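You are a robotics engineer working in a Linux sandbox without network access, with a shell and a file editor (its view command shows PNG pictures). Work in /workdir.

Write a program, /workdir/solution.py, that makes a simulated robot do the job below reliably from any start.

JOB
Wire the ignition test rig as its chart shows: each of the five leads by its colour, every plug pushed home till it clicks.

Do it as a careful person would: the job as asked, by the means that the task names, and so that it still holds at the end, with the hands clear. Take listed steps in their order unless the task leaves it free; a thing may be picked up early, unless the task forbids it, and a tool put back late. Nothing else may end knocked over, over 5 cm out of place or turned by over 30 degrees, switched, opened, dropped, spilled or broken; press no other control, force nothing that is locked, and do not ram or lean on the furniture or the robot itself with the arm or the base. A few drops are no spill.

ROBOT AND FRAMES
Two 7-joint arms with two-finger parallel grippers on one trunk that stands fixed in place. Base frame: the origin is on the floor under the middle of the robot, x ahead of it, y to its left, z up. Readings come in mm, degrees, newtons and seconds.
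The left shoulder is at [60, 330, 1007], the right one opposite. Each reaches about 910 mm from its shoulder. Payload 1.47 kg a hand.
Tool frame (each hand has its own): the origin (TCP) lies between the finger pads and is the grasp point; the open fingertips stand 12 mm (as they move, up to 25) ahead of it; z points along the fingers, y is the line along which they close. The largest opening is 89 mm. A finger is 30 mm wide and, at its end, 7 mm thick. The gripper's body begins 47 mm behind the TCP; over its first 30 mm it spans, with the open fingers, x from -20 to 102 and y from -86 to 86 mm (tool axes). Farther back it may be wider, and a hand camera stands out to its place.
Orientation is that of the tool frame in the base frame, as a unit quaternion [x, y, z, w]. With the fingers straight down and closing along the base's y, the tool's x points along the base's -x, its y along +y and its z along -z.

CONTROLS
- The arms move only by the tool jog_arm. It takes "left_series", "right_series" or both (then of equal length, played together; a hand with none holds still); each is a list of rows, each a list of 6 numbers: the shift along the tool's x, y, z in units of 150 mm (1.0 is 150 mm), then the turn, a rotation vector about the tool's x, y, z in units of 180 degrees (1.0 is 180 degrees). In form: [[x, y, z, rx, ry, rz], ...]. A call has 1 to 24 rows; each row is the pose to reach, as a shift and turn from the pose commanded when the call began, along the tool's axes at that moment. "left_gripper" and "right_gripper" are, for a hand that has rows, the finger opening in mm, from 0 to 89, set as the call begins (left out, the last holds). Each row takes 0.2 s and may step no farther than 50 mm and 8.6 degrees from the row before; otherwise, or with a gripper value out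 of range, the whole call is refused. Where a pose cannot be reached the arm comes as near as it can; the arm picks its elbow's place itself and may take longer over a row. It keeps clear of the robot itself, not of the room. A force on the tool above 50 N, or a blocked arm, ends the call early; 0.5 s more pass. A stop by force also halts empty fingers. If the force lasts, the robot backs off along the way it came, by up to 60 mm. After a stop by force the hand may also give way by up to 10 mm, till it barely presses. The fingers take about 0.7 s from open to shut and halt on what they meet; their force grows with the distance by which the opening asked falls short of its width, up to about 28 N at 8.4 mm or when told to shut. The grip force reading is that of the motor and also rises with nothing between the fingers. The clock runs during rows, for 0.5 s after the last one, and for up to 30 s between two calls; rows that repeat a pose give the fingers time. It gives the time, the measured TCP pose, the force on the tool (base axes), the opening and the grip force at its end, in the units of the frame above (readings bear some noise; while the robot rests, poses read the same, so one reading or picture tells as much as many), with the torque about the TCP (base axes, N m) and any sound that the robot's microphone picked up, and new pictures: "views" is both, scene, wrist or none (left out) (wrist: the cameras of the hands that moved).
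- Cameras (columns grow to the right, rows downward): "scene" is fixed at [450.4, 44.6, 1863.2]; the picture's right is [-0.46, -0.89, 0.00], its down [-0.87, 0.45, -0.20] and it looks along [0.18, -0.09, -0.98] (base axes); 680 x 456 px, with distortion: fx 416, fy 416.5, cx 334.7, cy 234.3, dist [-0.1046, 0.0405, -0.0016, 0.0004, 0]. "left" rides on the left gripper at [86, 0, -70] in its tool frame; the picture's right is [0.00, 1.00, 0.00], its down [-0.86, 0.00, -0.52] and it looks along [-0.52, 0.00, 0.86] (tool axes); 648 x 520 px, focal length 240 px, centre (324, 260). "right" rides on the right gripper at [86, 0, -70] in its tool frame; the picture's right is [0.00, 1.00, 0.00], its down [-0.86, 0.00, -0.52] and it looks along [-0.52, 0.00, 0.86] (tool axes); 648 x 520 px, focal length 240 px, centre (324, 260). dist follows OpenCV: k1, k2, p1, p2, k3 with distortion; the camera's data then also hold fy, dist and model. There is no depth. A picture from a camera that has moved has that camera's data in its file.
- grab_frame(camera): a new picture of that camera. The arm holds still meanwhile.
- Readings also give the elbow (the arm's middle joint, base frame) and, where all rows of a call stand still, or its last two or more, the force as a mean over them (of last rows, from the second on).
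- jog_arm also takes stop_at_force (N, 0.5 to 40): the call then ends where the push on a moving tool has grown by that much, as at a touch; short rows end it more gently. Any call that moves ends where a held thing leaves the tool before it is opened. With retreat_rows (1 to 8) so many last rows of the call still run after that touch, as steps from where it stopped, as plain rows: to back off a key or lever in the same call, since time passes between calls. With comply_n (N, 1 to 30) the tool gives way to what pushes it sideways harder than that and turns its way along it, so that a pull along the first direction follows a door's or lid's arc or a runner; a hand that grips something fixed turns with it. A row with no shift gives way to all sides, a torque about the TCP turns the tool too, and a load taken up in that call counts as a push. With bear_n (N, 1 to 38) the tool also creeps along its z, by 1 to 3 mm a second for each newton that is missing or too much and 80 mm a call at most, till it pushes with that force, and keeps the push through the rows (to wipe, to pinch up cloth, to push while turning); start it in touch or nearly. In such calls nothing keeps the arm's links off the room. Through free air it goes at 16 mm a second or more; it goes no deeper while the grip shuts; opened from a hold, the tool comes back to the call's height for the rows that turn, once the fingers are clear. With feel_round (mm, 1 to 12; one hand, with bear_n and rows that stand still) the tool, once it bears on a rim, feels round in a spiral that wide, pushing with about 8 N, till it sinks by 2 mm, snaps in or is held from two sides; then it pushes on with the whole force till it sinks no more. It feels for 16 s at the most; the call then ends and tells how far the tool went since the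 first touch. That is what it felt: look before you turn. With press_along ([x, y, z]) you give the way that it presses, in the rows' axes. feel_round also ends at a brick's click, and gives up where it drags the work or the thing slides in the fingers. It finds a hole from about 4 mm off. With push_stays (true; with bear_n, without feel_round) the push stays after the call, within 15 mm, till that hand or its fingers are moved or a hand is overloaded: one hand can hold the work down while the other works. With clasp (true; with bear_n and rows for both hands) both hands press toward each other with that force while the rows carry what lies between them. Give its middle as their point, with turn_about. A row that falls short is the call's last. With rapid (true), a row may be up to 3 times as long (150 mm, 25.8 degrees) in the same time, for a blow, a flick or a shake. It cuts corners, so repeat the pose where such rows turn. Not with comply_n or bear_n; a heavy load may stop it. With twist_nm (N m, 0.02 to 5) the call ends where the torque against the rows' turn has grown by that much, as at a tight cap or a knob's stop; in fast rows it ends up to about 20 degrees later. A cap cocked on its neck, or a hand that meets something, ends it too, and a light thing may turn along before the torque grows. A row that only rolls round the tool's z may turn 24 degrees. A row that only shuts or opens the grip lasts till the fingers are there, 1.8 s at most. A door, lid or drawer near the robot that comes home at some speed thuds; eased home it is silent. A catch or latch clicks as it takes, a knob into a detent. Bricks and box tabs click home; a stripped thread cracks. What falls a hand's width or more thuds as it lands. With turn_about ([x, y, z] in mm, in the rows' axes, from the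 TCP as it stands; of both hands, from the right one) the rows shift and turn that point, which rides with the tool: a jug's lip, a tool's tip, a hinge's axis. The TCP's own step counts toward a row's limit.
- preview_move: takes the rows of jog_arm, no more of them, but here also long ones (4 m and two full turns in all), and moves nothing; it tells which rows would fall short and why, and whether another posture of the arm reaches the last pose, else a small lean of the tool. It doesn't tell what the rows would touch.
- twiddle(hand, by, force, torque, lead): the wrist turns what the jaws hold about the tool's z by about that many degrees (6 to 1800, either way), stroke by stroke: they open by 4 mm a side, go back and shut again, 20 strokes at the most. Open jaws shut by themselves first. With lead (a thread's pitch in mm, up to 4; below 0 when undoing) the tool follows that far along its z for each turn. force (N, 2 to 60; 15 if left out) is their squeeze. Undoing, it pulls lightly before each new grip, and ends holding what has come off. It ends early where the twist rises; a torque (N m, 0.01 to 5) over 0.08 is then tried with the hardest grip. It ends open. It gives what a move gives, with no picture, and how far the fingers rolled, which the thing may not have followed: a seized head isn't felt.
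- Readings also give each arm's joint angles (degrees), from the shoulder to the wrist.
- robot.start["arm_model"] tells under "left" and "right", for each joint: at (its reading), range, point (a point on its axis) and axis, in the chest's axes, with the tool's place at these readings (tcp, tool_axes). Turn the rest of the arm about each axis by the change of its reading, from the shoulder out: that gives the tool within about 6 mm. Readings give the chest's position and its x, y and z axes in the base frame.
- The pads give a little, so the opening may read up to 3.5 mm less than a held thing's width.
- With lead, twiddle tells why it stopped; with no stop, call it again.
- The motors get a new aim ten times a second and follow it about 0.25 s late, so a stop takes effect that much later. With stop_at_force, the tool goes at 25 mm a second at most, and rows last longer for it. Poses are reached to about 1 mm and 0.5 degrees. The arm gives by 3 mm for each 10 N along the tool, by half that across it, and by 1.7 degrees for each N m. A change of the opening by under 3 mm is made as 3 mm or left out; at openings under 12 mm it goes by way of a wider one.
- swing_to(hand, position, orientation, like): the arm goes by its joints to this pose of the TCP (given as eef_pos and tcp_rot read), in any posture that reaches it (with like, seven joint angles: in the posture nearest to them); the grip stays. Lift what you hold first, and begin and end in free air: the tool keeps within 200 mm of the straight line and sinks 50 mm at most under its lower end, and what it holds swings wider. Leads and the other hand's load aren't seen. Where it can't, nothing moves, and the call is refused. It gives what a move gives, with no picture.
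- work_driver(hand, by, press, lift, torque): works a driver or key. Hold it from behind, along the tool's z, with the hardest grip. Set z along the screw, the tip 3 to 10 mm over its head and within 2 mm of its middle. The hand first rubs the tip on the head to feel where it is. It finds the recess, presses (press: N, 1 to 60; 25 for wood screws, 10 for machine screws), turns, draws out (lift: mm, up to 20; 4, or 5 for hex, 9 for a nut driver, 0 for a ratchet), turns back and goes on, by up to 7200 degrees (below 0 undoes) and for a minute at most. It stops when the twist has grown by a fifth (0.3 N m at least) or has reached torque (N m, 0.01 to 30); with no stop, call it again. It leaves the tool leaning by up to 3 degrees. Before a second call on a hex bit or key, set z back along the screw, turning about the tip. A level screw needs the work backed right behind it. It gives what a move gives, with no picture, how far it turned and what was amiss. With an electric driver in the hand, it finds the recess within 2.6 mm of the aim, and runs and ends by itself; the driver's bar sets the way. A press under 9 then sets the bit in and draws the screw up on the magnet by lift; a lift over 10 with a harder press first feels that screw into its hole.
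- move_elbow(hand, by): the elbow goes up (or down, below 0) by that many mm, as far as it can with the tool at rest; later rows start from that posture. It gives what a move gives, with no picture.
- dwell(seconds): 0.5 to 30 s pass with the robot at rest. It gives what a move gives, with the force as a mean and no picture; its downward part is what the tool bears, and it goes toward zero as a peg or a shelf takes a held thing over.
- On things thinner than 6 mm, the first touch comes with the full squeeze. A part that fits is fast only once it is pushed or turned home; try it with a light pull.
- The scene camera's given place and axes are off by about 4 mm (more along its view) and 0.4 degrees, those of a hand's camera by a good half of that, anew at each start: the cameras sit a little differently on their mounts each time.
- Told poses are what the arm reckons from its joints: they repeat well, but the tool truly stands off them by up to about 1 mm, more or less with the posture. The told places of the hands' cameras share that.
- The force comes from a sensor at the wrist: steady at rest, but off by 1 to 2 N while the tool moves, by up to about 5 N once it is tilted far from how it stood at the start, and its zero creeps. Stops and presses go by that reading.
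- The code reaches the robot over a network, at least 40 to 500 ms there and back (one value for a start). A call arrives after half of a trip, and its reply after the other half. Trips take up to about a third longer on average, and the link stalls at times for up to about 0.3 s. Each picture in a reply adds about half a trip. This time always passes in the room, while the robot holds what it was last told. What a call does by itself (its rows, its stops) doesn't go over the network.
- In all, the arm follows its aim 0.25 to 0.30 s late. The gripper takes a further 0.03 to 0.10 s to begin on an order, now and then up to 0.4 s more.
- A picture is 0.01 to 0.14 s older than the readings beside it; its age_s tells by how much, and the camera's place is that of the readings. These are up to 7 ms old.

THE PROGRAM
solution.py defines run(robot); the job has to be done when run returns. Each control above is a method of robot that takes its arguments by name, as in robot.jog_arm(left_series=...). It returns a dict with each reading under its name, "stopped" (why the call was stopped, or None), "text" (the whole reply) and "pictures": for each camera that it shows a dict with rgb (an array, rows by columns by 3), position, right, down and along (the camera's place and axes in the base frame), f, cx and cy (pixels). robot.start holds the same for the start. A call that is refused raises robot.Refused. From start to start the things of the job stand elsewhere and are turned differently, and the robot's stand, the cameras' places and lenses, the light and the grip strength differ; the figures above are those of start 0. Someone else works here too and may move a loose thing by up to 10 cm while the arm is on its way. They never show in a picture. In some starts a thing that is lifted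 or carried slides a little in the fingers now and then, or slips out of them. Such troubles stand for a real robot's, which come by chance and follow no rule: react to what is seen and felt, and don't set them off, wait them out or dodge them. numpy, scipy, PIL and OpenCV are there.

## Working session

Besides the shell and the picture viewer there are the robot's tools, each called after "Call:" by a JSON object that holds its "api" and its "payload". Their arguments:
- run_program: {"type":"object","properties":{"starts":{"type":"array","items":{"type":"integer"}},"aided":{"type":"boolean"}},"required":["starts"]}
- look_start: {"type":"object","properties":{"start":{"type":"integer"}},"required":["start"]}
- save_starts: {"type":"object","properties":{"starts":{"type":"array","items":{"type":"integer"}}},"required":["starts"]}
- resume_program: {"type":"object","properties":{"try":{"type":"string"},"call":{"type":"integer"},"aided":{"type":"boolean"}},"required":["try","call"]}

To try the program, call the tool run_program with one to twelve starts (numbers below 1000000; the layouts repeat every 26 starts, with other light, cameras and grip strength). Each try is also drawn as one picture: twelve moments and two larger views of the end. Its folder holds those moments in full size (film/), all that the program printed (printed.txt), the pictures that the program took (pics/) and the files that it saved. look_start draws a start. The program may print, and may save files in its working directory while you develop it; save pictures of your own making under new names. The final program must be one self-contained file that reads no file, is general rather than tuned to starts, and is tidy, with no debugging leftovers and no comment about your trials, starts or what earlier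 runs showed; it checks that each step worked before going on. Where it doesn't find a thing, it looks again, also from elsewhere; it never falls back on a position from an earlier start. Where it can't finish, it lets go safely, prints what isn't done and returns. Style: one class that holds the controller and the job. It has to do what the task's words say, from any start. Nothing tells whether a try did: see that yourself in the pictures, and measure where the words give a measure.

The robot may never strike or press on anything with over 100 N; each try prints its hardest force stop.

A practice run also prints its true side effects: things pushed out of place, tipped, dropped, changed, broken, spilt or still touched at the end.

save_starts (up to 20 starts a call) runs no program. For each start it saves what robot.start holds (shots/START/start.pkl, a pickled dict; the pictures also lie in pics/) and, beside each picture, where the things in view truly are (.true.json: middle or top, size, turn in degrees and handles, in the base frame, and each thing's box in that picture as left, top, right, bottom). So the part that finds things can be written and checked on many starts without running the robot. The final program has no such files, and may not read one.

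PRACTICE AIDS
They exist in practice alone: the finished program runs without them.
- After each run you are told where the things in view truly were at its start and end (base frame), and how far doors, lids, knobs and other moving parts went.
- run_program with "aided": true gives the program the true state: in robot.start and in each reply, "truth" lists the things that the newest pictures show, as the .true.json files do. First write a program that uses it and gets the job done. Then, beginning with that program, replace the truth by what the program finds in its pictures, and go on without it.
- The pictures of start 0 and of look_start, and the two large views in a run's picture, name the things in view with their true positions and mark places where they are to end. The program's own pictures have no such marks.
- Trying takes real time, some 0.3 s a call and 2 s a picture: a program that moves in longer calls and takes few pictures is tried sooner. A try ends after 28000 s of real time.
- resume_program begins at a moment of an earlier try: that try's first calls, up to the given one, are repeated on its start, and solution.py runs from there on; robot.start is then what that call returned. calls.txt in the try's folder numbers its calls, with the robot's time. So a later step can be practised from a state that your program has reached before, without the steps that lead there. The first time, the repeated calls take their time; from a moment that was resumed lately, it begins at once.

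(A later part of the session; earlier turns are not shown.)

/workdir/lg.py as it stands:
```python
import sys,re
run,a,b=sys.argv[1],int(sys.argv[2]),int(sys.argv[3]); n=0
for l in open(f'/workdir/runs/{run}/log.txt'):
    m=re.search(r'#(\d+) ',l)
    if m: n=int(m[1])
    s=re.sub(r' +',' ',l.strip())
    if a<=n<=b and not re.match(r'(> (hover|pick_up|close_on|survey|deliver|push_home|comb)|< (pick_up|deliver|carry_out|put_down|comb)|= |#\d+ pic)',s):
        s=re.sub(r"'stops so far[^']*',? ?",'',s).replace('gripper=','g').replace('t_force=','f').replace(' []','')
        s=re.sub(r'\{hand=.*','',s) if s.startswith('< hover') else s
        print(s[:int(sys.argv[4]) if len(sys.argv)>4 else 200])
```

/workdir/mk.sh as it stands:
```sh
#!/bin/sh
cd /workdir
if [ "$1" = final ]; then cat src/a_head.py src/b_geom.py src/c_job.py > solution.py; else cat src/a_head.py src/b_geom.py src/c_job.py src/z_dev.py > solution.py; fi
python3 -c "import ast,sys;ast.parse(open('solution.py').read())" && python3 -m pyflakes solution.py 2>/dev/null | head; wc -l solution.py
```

Call:
{"api": "resume_program", "payload": {"try": "031_start171", "call": 376}}

```text
start 171: the program ran to its end; ended at 1541 s after 125 calls; force stops 0; side effects: none; picture: runs/036_start171/film.png
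truly, at the start (base frame, mm): black lead middle [476.0, 148.0, 742.0]; black plug middle [472.0, 422.0, 746.0], turned 1.0 degrees; black plug middle [479.0, -127.0, 746.0], turned -179.0 degrees; blue lead middle [559.0, 13.0, 743.0]; blue plug middle [568.0, 256.0, 746.0], turned 11.0 degrees; blue plug middle [538.0, -233.0, 746.0], turned 177.0 degrees; red lead middle [560.0, 238.0, 742.0]; red plug middle [565.0, 463.0, 746.0], turned -2.0 degrees; red plug middle [557.0, 13.0, 746.0], turned 172.0 degrees; green lead middle [606.0, -42.0, 746.0]; green plug middle [651.0, 173.0, 747.0], turned 148.0 degrees; green plug middle [627.0, -266.0, 746.0], turned -170.0 degrees; yellow lead middle [630.0, 255.0, 743.0]; yellow plug middle [648.0, 449.0, 746.0], turned -6.0 degrees; yellow plug middle [610.0, 61.0, 746.0], turned 172.0 degrees
truly, at the end (base frame, mm): black lead middle [540.0, 13.0, 754.0]; black plug middle [662.0, 175.0, 777.0], turned 112.0 degrees; black plug middle [662.0, -150.0, 776.0], turned -148.0 degrees; blue lead middle [556.0, 106.0, 761.0]; blue plug middle [662.0, 215.0, 777.0], turned -89.0 degrees; blue plug middle [662.0, -58.0, 777.0], turned 99.0 degrees; red lead middle [556.0, -86.0, 754.0]; red plug middle [662.0, 33.0, 777.0], turned 166.0 degrees; red plug middle [662.0, -194.0, 776.0], turned 108.0 degrees; green lead middle [574.0, 240.0, 769.0]; green plug middle [662.0, 328.0, 777.0], turned 91.0 degrees; green plug middle [662.0, 97.0, 776.0], turned -90.0 degrees; yellow lead middle [567.0, 317.0, 785.0]; yellow plug middle [662.0, 420.0, 777.0], turned 92.0 degrees; yellow plug middle [662.0, 255.0, 776.0], turned -109.0 degrees; orange shop t-shirt middle [708.0, -516.0, 784.0], its own corners (two of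 the hem, then the upper outer ends) [[700.0, -423.0, 743.0], [726.0, -527.0, 742.0], [579.0, -436.0, 752.0], [767.0, -448.0, 741.0]], the middle of its top edge [676.0, -627.0, 745.0], 12% lying open
seated 10
```

```bash
cd /workdir; python3 lg.py 036_start171 1 22 170 | grep -v "^[<>] \(rise\|slacken\)" | grep -v " pic " | cut -c1-170 | head -24; ./mk.sh final; python3 lint.py; cp solution.py final_v8.py; cp -r src src_v8; ./mk.sh
```

```text
#1 t1183 l [-149.9 190. 239.7 5. -0.2 -0.1] F[0.3, -0.1, -0.1] o24.6 | r [-150.1 -190.4 239.3 -4.8 -0. 0. ] F[-0.6, 0.0, -0.4] o24.2 g24.0 g24.0
< survey
> draw_out [blue]
#4 t1189 l [-163.9 127.8 44.6 75. 0.1 0.1] F[0.2, 0.0, -0.4] o24.2 | r [-274.6 -532.2 260.3 -9.7 -0. 0. ] F[-0.4, -0.2, -0.6] o24.2 g24.0 g24.0
#5 t1192 l [-162.7 127.5 25. 75. 0.1 0.1] F[0.2, 0.2, 0.1] o24.2 f2.5
#6 t1194 l [-162.7 127.5 25. 75. 0.1 0.1] F[0.3, 0.2, -0.2] o3.1 g0.0
#7 t1208 l [-189.7 50. 338.6 30.1 36.1 -0.3] F[1.7, -0.9, -2.0] o2.7 f8
#8 t1211 l [-159.3 35.2 339.4 30.1 36. -0.3] F[0.8, 0.4, -0.5] o2.7 f6.923538406167134
#9 t1224 l [-160. 35.9 58.9 30. 0.1 0.3] F[0.5, 0.2, -0.4] o2.7 f4
#10 t1225 l [-160.1 35.8 58.9 30. 0.1 0.3] F[0.6, 0.1, -0.4] o21.8 g22.0
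#11 t1229 l [-159.6 35.6 115.3 30. 0.2 0.3] F[0.4, 0.3, -0.3] o21.8 f4
#12 t1231 l [-159.7 35.6 115.2 30. 0.1 0.3] F[0.3, 0.3, -0.4] o88.9 g89.0
#13 t1238 l [-156.1 97.6 220.7 30. 0.2 0.3] F[0.4, 0.2, -0.6] o88.9 f4
< draw_out None
#14 t1240 l [-149.9 189.9 239.1 5.1 -0. -0.2] F[0.6, 0.1, -0.5] o23.8 | r [-149.4 -190.3 240.4 -5.2 0. -0.1] F[-0.2, -0.1, 0.1] o24.2 g24.0 g24.0
< survey [blue(-126,94,86 q0.83 c[0, 0, 0])]
> carry_out [{plug=blue(-126,94,86 q0.83 c[0, 0, 0]) hand=left socket=3 path=[] cost=4.2 chore=0.0}]
#17 t1246 l [-126.8 88.5 102.6 86. -0. 0. ] F[0.6, -0.1, -0.3] o23.8 | r [-273.8 -533.2 259.3 -10. -0. 0.1] F[-0.4, -0.3, -0.4] o24.2 g24.0 g24.0
< hover [blue(-126,95,87 q0.88 c[0, 0, 0]) 
#19 t1248 l [-126.5 88.9 45.8 86.9 -0. 0. ] F[0.4, 0.0, -0.2] o23.8 g24.0
#20 t1251 l [-125.7 88.9 25.1 86.9 0. -0.2] F[0.5, 0.2, -0.1] o23.8 f2.5
#21 t1252 l [-125.7 88.9 25.1 86.9 0. -0.2] F[0.4, 0.2, -0.1] o23.8
#22 t1254 l [-125.7 88.9 25.1 86.9 0. -0.2] F[0.5, 0.2, -0.2] o12.9 g0.0
< close_on [-6. 0. 19.1]
1286 solution.py
unused top: []
unused methods: []
stored never read: []
long lines: []
words: []
1347 solution.py
```

Call:
{"api": "run_program", "payload": {"starts": [197,196,201,189,221,198,184,188,192,206]}}

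```text
start 197: the program ran to its end; ended at 1054 s after 371 calls; force stops 0; side effects: none; picture: runs/037_start197/film.png
truly, at the start (base frame, mm): black lead middle [476.0, 148.0, 742.0]; black plug middle [472.0, 422.0, 746.0], turned 1.0 degrees; black plug middle [479.0, -127.0, 746.0], turned -179.0 degrees; blue lead middle [559.0, 12.0, 743.0]; blue plug middle [569.0, 255.0, 746.0], turned 11.0 degrees; blue plug middle [538.0, -234.0, 746.0], turned 177.0 degrees; red lead middle [560.0, 238.0, 742.0]; red plug middle [565.0, 463.0, 746.0], turned -2.0 degrees; red plug middle [557.0, 13.0, 746.0], turned 172.0 degrees; green lead middle [606.0, -43.0, 746.0]; green plug middle [651.0, 172.0, 747.0], turned 148.0 degrees; green plug middle [627.0, -266.0, 746.0], turned -170.0 degrees; yellow lead middle [630.0, 255.0, 743.0]; yellow plug middle [648.0, 448.0, 746.0], turned -6.0 degrees; yellow plug middle [610.0, 61.0, 746.0], turned 172.0 degrees
truly, at the end (base frame, mm): black lead middle [542.0, 24.0, 754.0]; black plug middle [662.0, 175.0, 776.0], turned 109.0 degrees; black plug middle [662.0, -150.0, 777.0], turned -157.0 degrees; blue lead middle [563.0, 49.0, 759.0]; blue plug middle [662.0, 215.0, 777.0], turned -89.0 degrees; blue plug middle [662.0, -58.0, 777.0], turned 92.0 degrees; red lead middle [555.0, -78.0, 754.0]; red plug middle [662.0, 33.0, 777.0], turned 143.0 degrees; red plug middle [662.0, -194.0, 777.0], turned 104.0 degrees; green lead middle [574.0, 242.0, 767.0]; green plug middle [662.0, 328.0, 777.0], turned 91.0 degrees; green plug middle [662.0, 97.0, 777.0], turned -90.0 degrees; yellow lead middle [565.0, 329.0, 757.0]; yellow plug middle [662.0, 420.0, 777.0], turned 91.0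 degrees; yellow plug middle [662.0, 255.0, 777.0], turned -170.0 degrees; orange shop t-shirt middle [708.0, -517.0, 784.0], its own corners (two of the hem, then the upper outer ends) [[700.0, -423.0, 743.0], [726.0, -527.0, 742.0], [579.0, -436.0, 752.0], [767.0, -448.0, 741.0]], the middle of its top edge [676.0, -627.0, 745.0], 12% lying open
seated 10

start 196: the program ran to its end; ended at 1006 s after 382 calls; force stops 0; side effects: none; picture: runs/037_start196/film.png
truly, at the start (base frame, mm): black lead middle [468.0, 242.0, 743.0]; black plug middle [444.0, 512.0, 746.0], turned 5.0 degrees; black plug middle [464.0, -19.0, 747.0], turned -117.0 degrees; blue lead middle [470.0, 118.0, 742.0]; blue plug middle [443.0, 360.0, 746.0], turned -164.0 degrees; blue plug middle [482.0, -127.0, 746.0], turned 180.0 degrees; red lead middle [575.0, 319.0, 742.0]; red plug middle [602.0, 543.0, 746.0], turned -6.0 degrees; red plug middle [545.0, 96.0, 746.0], turned 173.0 degrees; green lead middle [444.0, -25.0, 742.0]; green plug middle [419.0, 202.0, 746.0], turned 6.0 degrees; green plug middle [466.0, -251.0, 746.0], turned -174.0 degrees; yellow lead middle [581.0, 214.0, 744.0]; yellow plug middle [554.0, 406.0, 746.0], turned -169.0 degrees; yellow plug middle [590.0, 20.0, 746.0], turned -179.0 degrees
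truly, at the end (base frame, mm): black lead middle [492.0, 3.0, 757.0]; black plug middle [612.0, 175.0, 776.0], turned 122.0 degrees; black plug middle [612.0, -150.0, 777.0], turned 98.0 degrees; blue lead middle [505.0, 96.0, 752.0]; blue plug middle [612.0, 215.0, 777.0], turned 131.0 degrees; blue plug middle [612.0, -58.0, 777.0], turned 139.0 degrees; red lead middle [503.0, -76.0, 756.0]; red plug middle [612.0, 33.0, 777.0], turned 93.0 degrees; red plug middle [612.0, -194.0, 777.0], turned 180.0 degrees; green lead middle [516.0, 188.0, 757.0]; green plug middle [612.0, 328.0, 777.0], turned -171.0 degrees; green plug middle [612.0, 97.0, 776.0], turned -97.0 degrees; yellow lead middle [513.0, 334.0, 757.0]; yellow plug middle [612.0, 420.0, 776.0], turned 93.0 degrees; yellow plug middle [612.0, 255.0, 776.0], turned -92.0 degrees; orange shop t-shirt middle [658.0, -517.0, 784.0], its own corners (two of the hem, then the upper outer ends) [[650.0, -423.0, 743.0], [676.0, -527.0, 742.0], [529.0, -436.0, 752.0], [717.0, -448.0, 741.0]], the middle of its top edge [626.0, -627.0, 745.0], 12% lying open
seated 10

start 201: the program ran to its end; ended at 1114 s after 379 calls; force stops 0; side effects: none; picture: runs/037_start201/film.png
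truly, at the start (base frame, mm): black lead middle [520.0, 111.0, 743.0]; black plug middle [550.0, 383.0, 746.0], turned 170.0 degrees; black plug middle [484.0, -160.0, 746.0], turned 172.0 degrees; blue lead middle [517.0, -9.0, 744.0]; blue plug middle [548.0, 237.0, 747.0], turned -8.0 degrees; blue plug middle [487.0, -254.0, 746.0], turned -7.0 degrees; red lead middle [539.0, 256.0, 742.0]; red plug middle [592.0, 475.0, 746.0], turned -13.0 degrees; red plug middle [487.0, 37.0, 746.0], turned 167.0 degrees; green lead middle [621.0, -58.0, 742.0]; green plug middle [617.0, 170.0, 746.0], turned 0.0 degrees; green plug middle [622.0, -285.0, 746.0], turned -180.0 degrees; yellow lead middle [616.0, 200.0, 743.0]; yellow plug middle [661.0, 389.0, 746.0], turned -14.0 degrees; yellow plug middle [570.0, 11.0, 746.0], turned 166.0 degrees
truly, at the end (base frame, mm): black lead middle [589.0, 10.0, 755.0]; black plug middle [712.0, 175.0, 777.0], turned 116.0 degrees; black plug middle [712.0, -150.0, 777.0], turned -158.0 degrees; blue lead middle [597.0, 81.0, 755.0]; blue plug middle [712.0, 215.0, 777.0], turned -115.0 degrees; blue plug middle [712.0, -58.0, 777.0], turned 161.0 degrees; red lead middle [603.0, -78.0, 755.0]; red plug middle [712.0, 33.0, 776.0], turned 97.0 degrees; red plug middle [712.0, -194.0, 776.0], turned -131.0 degrees; green lead middle [660.0, 174.0, 752.0]; green plug middle [712.0, 328.0, 777.0], turned -130.0 degrees; green plug middle [712.0, 97.0, 777.0], turned -94.0 degrees; yellow lead middle [660.0, 299.0, 755.0]; yellow plug middle [712.0, 420.0, 777.0], turned -140.0 degrees; yellow plug middle [712.0, 255.0, 777.0], turned -94.0 degrees; orange shop t-shirt middle [758.0, -517.0, 784.0], its own corners (two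 of the hem, then the upper outer ends) [[750.0, -423.0, 743.0], [776.0, -527.0, 742.0], [629.0, -436.0, 752.0], [817.0, -448.0, 741.0]], the middle of its top edge [726.0, -627.0, 745.0], 12% lying open
seated 10

start 189: the program ran to its end; ended at 1427 s after 494 calls; force stops 0; side effects: none; picture: runs/037_start189/film.png
truly, at the start (base frame, mm): black lead middle [603.0, -79.0, 744.0]; black plug middle [555.0, 178.0, 747.0], turned 117.0 degrees; black plug middle [616.0, -351.0, 746.0], turned -174.0 degrees; blue lead middle [474.0, -76.0, 742.0]; blue plug middle [501.0, 171.0, 746.0], turned -7.0 degrees; blue plug middle [444.0, -322.0, 746.0], turned 173.0 degrees; red lead middle [584.0, 140.0, 742.0]; red plug middle [612.0, 363.0, 746.0], turned -8.0 degrees; red plug middle [553.0, -83.0, 746.0], turned -177.0 degrees; green lead middle [532.0, -103.0, 742.0]; green plug middle [551.0, 124.0, 746.0], turned -5.0 degrees; green plug middle [511.0, -329.0, 746.0], turned 175.0 degrees; yellow lead middle [611.0, 72.0, 743.0]; yellow plug middle [596.0, 265.0, 747.0], turned 91.0 degrees; yellow plug middle [623.0, -122.0, 746.0], turned -177.0 degrees
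truly, at the end (base frame, mm): black lead middle [586.0, -86.0, 754.0]; black plug middle [662.0, 25.0, 776.0], turned 94.0 degrees; black plug middle [662.0, -300.0, 776.0], turned -162.0 degrees; blue lead middle [547.0, -72.0, 754.0]; blue plug middle [662.0, 65.0, 776.0], turned 116.0 degrees; blue plug middle [662.0, -208.0, 776.0], turned -156.0 degrees; red lead middle [557.0, -223.0, 755.0]; red plug middle [662.0, -117.0, 777.0], turned -89.0 degrees; red plug middle [662.0, -344.0, 776.0], turned 88.0 degrees; green lead middle [552.0, 60.0, 756.0]; green plug middle [662.0, 178.0, 777.0], turned 153.0 degrees; green plug middle [662.0, -53.0, 777.0], turned -94.0 degrees; yellow lead middle [564.0, 183.0, 755.0]; yellow plug middle [662.0, 270.0, 777.0], turned 171.0 degrees; yellow plug middle [662.0, 105.0, 776.0], turned -91.0 degrees
seated 10

start 221: the program ran to its end; ended at 988 s after 385 calls; force stops 0; side effects: none; picture: runs/037_start221/film.png
truly, at the start (base frame, mm): black lead middle [570.0, 70.0, 746.0]; black plug middle [613.0, 334.0, 746.0], turned -27.0 degrees; black plug middle [566.0, -201.0, 746.0], turned 174.0 degrees; blue lead middle [606.0, -124.0, 744.0]; blue plug middle [553.0, 116.0, 747.0], turned 5.0 degrees; blue plug middle [681.0, -359.0, 746.0], turned 15.0 degrees; red lead middle [600.0, 193.0, 744.0]; red plug middle [642.0, 412.0, 746.0], turned -4.0 degrees; red plug middle [569.0, -28.0, 747.0], turned -152.0 degrees; green lead middle [613.0, -106.0, 742.0]; green plug middle [635.0, 117.0, 746.0], turned 2.0 degrees; green plug middle [589.0, -330.0, 746.0], turned -176.0 degrees; yellow lead middle [676.0, 157.0, 743.0]; yellow plug middle [687.0, 351.0, 746.0], turned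 -4.0 degrees; yellow plug middle [663.0, -37.0, 746.0], turned 176.0 degrees
truly, at the end (base frame, mm): black lead middle [593.0, -76.0, 753.0]; black plug middle [712.0, 75.0, 777.0], turned 93.0 degrees; black plug middle [712.0, -250.0, 777.0], turned -91.0 degrees; blue lead middle [618.0, -10.0, 756.0]; blue plug middle [712.0, 115.0, 777.0], turned -92.0 degrees; blue plug middle [712.0, -158.0, 777.0], turned 96.0 degrees; red lead middle [607.0, -194.0, 755.0]; red plug middle [712.0, -294.0, 777.0], turned -92.0 degrees; red plug middle [712.0, -67.0, 777.0], turned 90.0 degrees; green lead middle [610.0, 97.0, 752.0]; green plug middle [712.0, 228.0, 777.0], turned 167.0 degrees; green plug middle [712.0, -3.0, 777.0], turned -92.0 degrees; yellow lead middle [621.0, 216.0, 757.0]; yellow plug middle [712.0, 320.0, 777.0], turned -91.0 degrees; yellow plug middle [712.0, 155.0, 777.0], turned 91.0 degrees
seated 10

start 198: the program ran to its end; ended at 1017 s after 394 calls; force stops 0; side effects: none; picture: runs/037_start198/film.png
truly, at the start (base frame, mm): black lead middle [604.0, -26.0, 742.0]; black plug middle [613.0, 248.0, 746.0], turned -2.0 degrees; black plug middle [593.0, -301.0, 746.0], turned 178.0 degrees; blue lead middle [529.0, -92.0, 742.0]; blue plug middle [538.0, 156.0, 746.0], turned -2.0 degrees; blue plug middle [519.0, -340.0, 746.0], turned 178.0 degrees; red lead middle [564.0, 161.0, 742.0]; red plug middle [535.0, 384.0, 746.0], turned 7.0 degrees; red plug middle [587.0, -63.0, 746.0], turned -176.0 degrees; green lead middle [630.0, -81.0, 743.0]; green plug middle [603.0, 145.0, 747.0], turned 90.0 degrees; green plug middle [654.0, -307.0, 746.0], turned -174.0 degrees; yellow lead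 middle [661.0, 96.0, 743.0]; yellow plug middle [645.0, 290.0, 746.0], turned 4.0 degrees; yellow plug middle [675.0, -98.0, 746.0], turned -176.0 degrees
truly, at the end (base frame, mm): black lead middle [591.0, -131.0, 753.0]; black plug middle [712.0, 25.0, 777.0], turned 96.0 degrees; black plug middle [712.0, -300.0, 776.0], turned -137.0 degrees; blue lead middle [597.0, -75.0, 753.0]; blue plug middle [712.0, 65.0, 777.0], turned 96.0 degrees; blue plug middle [712.0, -208.0, 776.0], turned -94.0 degrees; red lead middle [641.0, -195.0, 762.0]; red plug middle [712.0, -117.0, 777.0], turned 91.0 degrees; red plug middle [712.0, -344.0, 776.0], turned -99.0 degrees; green lead middle [602.0, 63.0, 757.0]; green plug middle [712.0, 178.0, 777.0], turned 94.0 degrees; green plug middle [712.0, -53.0, 777.0], turned 120.0 degrees; yellow lead middle [614.0, 178.0, 759.0]; yellow plug middle [712.0, 270.0, 777.0], turned 137.0 degrees; yellow plug middle [712.0, 105.0, 777.0], turned -92.0 degrees
seated 10

start 184: the program ran to its end; ended at 1302 s after 485 calls; force stops 0; side effects: none; picture: runs/037_start184/film.png
truly, at the start (base frame, mm): black lead middle [400.0, 129.0, 742.0]; black plug middle [401.0, 404.0, 746.0], turned 0.0 degrees; black plug middle [397.0, -145.0, 746.0], turned 180.0 degrees; blue lead middle [480.0, -82.0, 743.0]; blue plug middle [555.0, 154.0, 746.0], turned 153.0 degrees; blue plug middle [432.0, -325.0, 746.0], turned 171.0 degrees; red lead middle [514.0, 177.0, 742.0]; red plug middle [530.0, 402.0, 746.0], turned -5.0 degrees; red plug middle [500.0, -49.0, 746.0], turned 175.0 degrees; green lead middle [523.0, -156.0, 742.0]; green plug middle [566.0, 65.0, 746.0], turned 155.0 degrees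; green plug middle [517.0, -382.0, 746.0], turned 180.0 degrees; yellow lead middle [570.0, -13.0, 743.0]; yellow plug middle [575.0, 181.0, 746.0], turned -2.0 degrees; yellow plug middle [563.0, -208.0, 746.0], turned 178.0 degrees
truly, at the end (base frame, mm): black lead middle [490.0, -133.0, 754.0]; black plug middle [612.0, 25.0, 777.0], turned 100.0 degrees; black plug middle [612.0, -300.0, 777.0], turned -170.0 degrees; blue lead middle [496.0, -70.0, 755.0]; blue plug middle [612.0, 65.0, 777.0], turned 92.0 degrees; blue plug middle [612.0, -208.0, 777.0], turned -92.0 degrees; red lead middle [503.0, -232.0, 756.0]; red plug middle [612.0, -117.0, 777.0], turned 96.0 degrees; red plug middle [612.0, -344.0, 777.0], turned 93.0 degrees; green lead middle [525.0, 57.0, 763.0]; green plug middle [612.0, 178.0, 777.0], turned 103.0 degrees; green plug middle [612.0, -53.0, 777.0], turned -135.0 degrees; yellow lead middle [514.0, 184.0, 756.0]; yellow plug middle [612.0, 270.0, 777.0], turned -118.0 degrees; yellow plug middle [612.0, 105.0, 777.0], turned -93.0 degrees; orange shop t-shirt middle [658.0, -667.0, 784.0], its own corners (two of the hem, then the upper outer ends) [[650.0, -573.0, 743.0], [676.0, -677.0, 742.0], [529.0, -586.0, 752.0], [717.0, -598.0, 741.0]], the middle of its top edge [626.0, -777.0, 745.0], 12% lying open
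seated 10

start 188: the program ran to its end; ended at 1308 s after 521 calls; force stops 0; side effects: none; picture: runs/037_start188/film.png
truly, at the start (base frame, mm): black lead middle [484.0, 78.0, 742.0]; black plug middle [467.0, 334.0, 746.0], turned -18.0 degrees; black plug middle [527.0, -177.0, 746.0], turned 170.0 degrees; blue lead middle [467.0, -39.0, 743.0]; blue plug middle [507.0, 199.0, 746.0], turned 3.0 degrees; blue plug middle [435.0, -281.0, 746.0], turned 173.0 degrees; red lead middle [553.0, 127.0, 742.0]; red plug middle [553.0, 353.0, 746.0], turned 0.0 degrees; red plug middle [551.0, -98.0, 746.0], turned 180.0 degrees; green lead middle [607.0, -118.0, 743.0]; green plug middle [638.0, 104.0, 746.0], turned 7.0 degrees; green plug middle [581.0, -341.0, 746.0], turned 174.0 degrees; yellow lead middle [612.0, 70.0, 743.0]; yellow plug middle [584.0, 261.0, 746.0], turned 9.0 degrees; yellow plug middle [641.0, -120.0, 746.0], turned -179.0 degrees
truly, at the end (base frame, mm): black lead middle [545.0, -73.0, 751.0]; black plug middle [662.0, 75.0, 777.0], turned -97.0 degrees; black plug middle [662.0, -250.0, 777.0], turned -156.0 degrees; blue lead middle [546.0, -22.0, 756.0]; blue plug middle [662.0, 115.0, 776.0], turned 106.0 degrees; blue plug middle [662.0, -158.0, 776.0], turned -95.0 degrees; red lead middle [558.0, -162.0, 757.0]; red plug middle [662.0, -67.0, 777.0], turned 155.0 degrees; red plug middle [662.0, -294.0, 776.0], turned -172.0 degrees; green lead middle [555.0, 108.0, 756.0]; green plug middle [662.0, 228.0, 776.0], turned -5.0 degrees; green plug middle [662.0, -3.0, 777.0], turned 87.0 degrees; yellow lead middle [588.0, 213.0, 754.0]; yellow plug middle [662.0, 320.0, 777.0], turned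 -132.0 degrees; yellow plug middle [662.0, 155.0, 777.0], turned -90.0 degrees; orange shop t-shirt middle [708.0, -616.0, 784.0], its own corners (two of the hem, then the upper outer ends) [[700.0, -523.0, 743.0], [726.0, -627.0, 742.0], [579.0, -536.0, 752.0], [767.0, -548.0, 741.0]], the middle of its top edge [676.0, -727.0, 745.0], 12% lying open
seated 10

start 192: the program ran to its end; ended at 1323 s after 470 calls; force stops 0; side effects: none; picture: runs/037_start192/film.png
truly, at the start (base frame, mm): black lead middle [563.0, 46.0, 742.0]; black plug middle [574.0, 320.0, 746.0], turned -2.0 degrees; black plug middle [550.0, -228.0, 746.0], turned 178.0 degrees; blue lead middle [505.0, -115.0, 742.0]; blue plug middle [489.0, 133.0, 746.0], turned 3.0 degrees; blue plug middle [519.0, -363.0, 746.0], turned -177.0 degrees; red lead middle [606.0, 250.0, 743.0]; red plug middle [660.0, 469.0, 746.0], turned -14.0 degrees; red plug middle [548.0, 32.0, 747.0], turned -169.0 degrees; green lead middle [590.0, -95.0, 743.0]; green plug middle [638.0, 124.0, 747.0], turned 72.0 degrees; green plug middle [580.0, -319.0, 746.0], turned -178.0 degrees; yellow lead middle [617.0, 142.0, 743.0]; yellow plug middle [593.0, 334.0, 747.0], turned 99.0 degrees; yellow plug middle [623.0, -53.0, 746.0], turned 179.0 degrees
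truly, at the end (base frame, mm): black lead middle [541.0, -38.0, 753.0]; black plug middle [662.0, 125.0, 777.0], turned -93.0 degrees; black plug middle [662.0, -200.0, 777.0], turned -150.0 degrees; blue lead middle [549.0, 32.0, 757.0]; blue plug middle [662.0, 165.0, 777.0], turned -89.0 degrees; blue plug middle [662.0, -108.0, 776.0], turned 89.0 degrees; red lead middle [565.0, -102.0, 762.0]; red plug middle [662.0, -17.0, 777.0], turned 91.0 degrees; red plug middle [662.0, -244.0, 776.0], turned -92.0 degrees; green lead middle [578.0, 142.0, 753.0]; green plug middle [662.0, 278.0, 776.0], turned -95.0 degrees; green plug middle [662.0, 47.0, 777.0], turned -118.0 degrees; yellow lead middle [576.0, 254.0, 766.0]; yellow plug middle [662.0, 370.0, 776.0], turned 94.0 degrees; yellow plug middle [662.0, 205.0, 777.0], turned 135.0 degrees; orange shop t-shirt middle [708.0, -566.0, 784.0], its own corners (two of the hem, then the upper outer ends) [[700.0, -473.0, 743.0], [726.0, -577.0, 742.0], [579.0, -486.0, 752.0], [767.0, -498.0, 741.0]], the middle of its top edge [676.0, -677.0, 745.0], 12% lying open
seated 10

start 206: the program ran to its end; ended at 1162 s after 463 calls; force stops 0; side effects: none; picture: runs/037_start206/film.png
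truly, at the start (base frame, mm): black lead middle [507.0, -82.0, 742.0]; black plug middle [454.0, 187.0, 746.0], turned 11.0 degrees; black plug middle [557.0, -352.0, 746.0], turned -169.0 degrees; blue lead middle [481.0, -255.0, 742.0]; blue plug middle [469.0, -7.0, 746.0], turned 2.0 degrees; blue plug middle [491.0, -503.0, 746.0], turned -178.0 degrees; red lead middle [586.0, 80.0, 742.0]; red plug middle [616.0, 303.0, 746.0], turned -9.0 degrees; red plug middle [554.0, -143.0, 746.0], turned 165.0 degrees; green lead middle [579.0, -267.0, 744.0]; green plug middle [541.0, -43.0, 747.0], turned -173.0 degrees; green plug middle [595.0, -494.0, 746.0], turned -174.0 degrees; yellow lead middle [599.0, -66.0, 744.0]; yellow plug middle [557.0, 124.0, 746.0], turned -169.0 degrees; yellow plug middle [637.0, -257.0, 746.0], turned -168.0 degrees
truly, at the end (base frame, mm): black lead middle [541.0, -182.0, 753.0]; black plug middle [662.0, -25.0, 777.0], turned 94.0 degrees; black plug middle [662.0, -350.0, 777.0], turned -169.0 degrees; blue lead middle [547.0, -124.0, 755.0]; blue plug middle [662.0, 15.0, 777.0], turned 158.0 degrees; blue plug middle [662.0, -258.0, 777.0], turned -100.0 degrees; red lead middle [567.0, -291.0, 760.0]; red plug middle [662.0, -167.0, 777.0], turned -80.0 degrees; red plug middle [662.0, -394.0, 777.0], turned -117.0 degrees; green lead middle [573.0, -27.0, 763.0]; green plug middle [662.0, 128.0, 777.0], turned 92.0 degrees; green plug middle [662.0, -103.0, 777.0], turned -92.0 degrees; yellow lead middle [563.0, 134.0, 757.0]; yellow plug middle [662.0, 220.0, 777.0], turned 93.0 degrees; yellow plug middle [662.0, 55.0, 777.0], turned -92.0 degrees
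seated 10
```

```bash
cd /workdir; for d in runs/037_*; do echo "$(basename $d) surveys $(grep -c '^> survey' $d/log.txt) replug $(grep -c '> replug' $d/log.txt) draw $(grep -c '> draw_out' $d/log.txt) lost $(grep -c 'left the tool' $d/log.txt) thud $(grep -c 'thud' $d/log.txt) pop $(grep -c 'heard: pop' $d/log.txt) refused $(grep -c 'refused' $d/log.txt) risefail $(grep -c '< rise False' $d/log.txt)"; done; for r in 029 030; do echo $r lost $(cat runs/${r}_*/log.txt | grep -c 'left the tool') thud $(cat runs/${r}_*/log.txt | grep -c thud); done; ./mk.sh final; python3 lint.py; cmp solution.py final_v8.py && md5sum solution.py; grep -c "harness\|log.txt" solution.py
```

```text
037_start184 surveys 18 replug 1 draw 0 lost 0 thud 0 pop 1 refused 0 risefail 0
037_start188 surveys 20 replug 2 draw 0 lost 0 thud 0 pop 2 refused 0 risefail 0
037_start189 surveys 20 replug 3 draw 0 lost 0 thud 0 pop 3 refused 0 risefail 1
037_start192 surveys 20 replug 1 draw 0 lost 1 thud 0 pop 1 refused 0 risefail 0
037_start196 surveys 13 replug 0 draw 0 lost 0 thud 0 pop 0 refused 0 risefail 0
037_start197 surveys 12 replug 0 draw 0 lost 0 thud 0 pop 0 refused 0 risefail 1
037_start198 surveys 15 replug 1 draw 0 lost 0 thud 0 pop 1 refused 0 risefail 0
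037_start201 surveys 13 replug 1 draw 0 lost 0 thud 0 pop 1 refused 0 risefail 0
037_start206 surveys 16 replug 1 draw 0 lost 0 thud 0 pop 1 refused 0 risefail 0
037_start221 surveys 13 replug 0 draw 0 lost 0 thud 0 pop 0 refused 0 risefail 0
029 lost 1 thud 1
030 lost 1 thud 0
1286 solution.py
unused top: []
unused methods: []
stored never read: []
long lines: []
words: []
1a225cbe640dd11230cd6b8202e34bb5  solution.py
0
```

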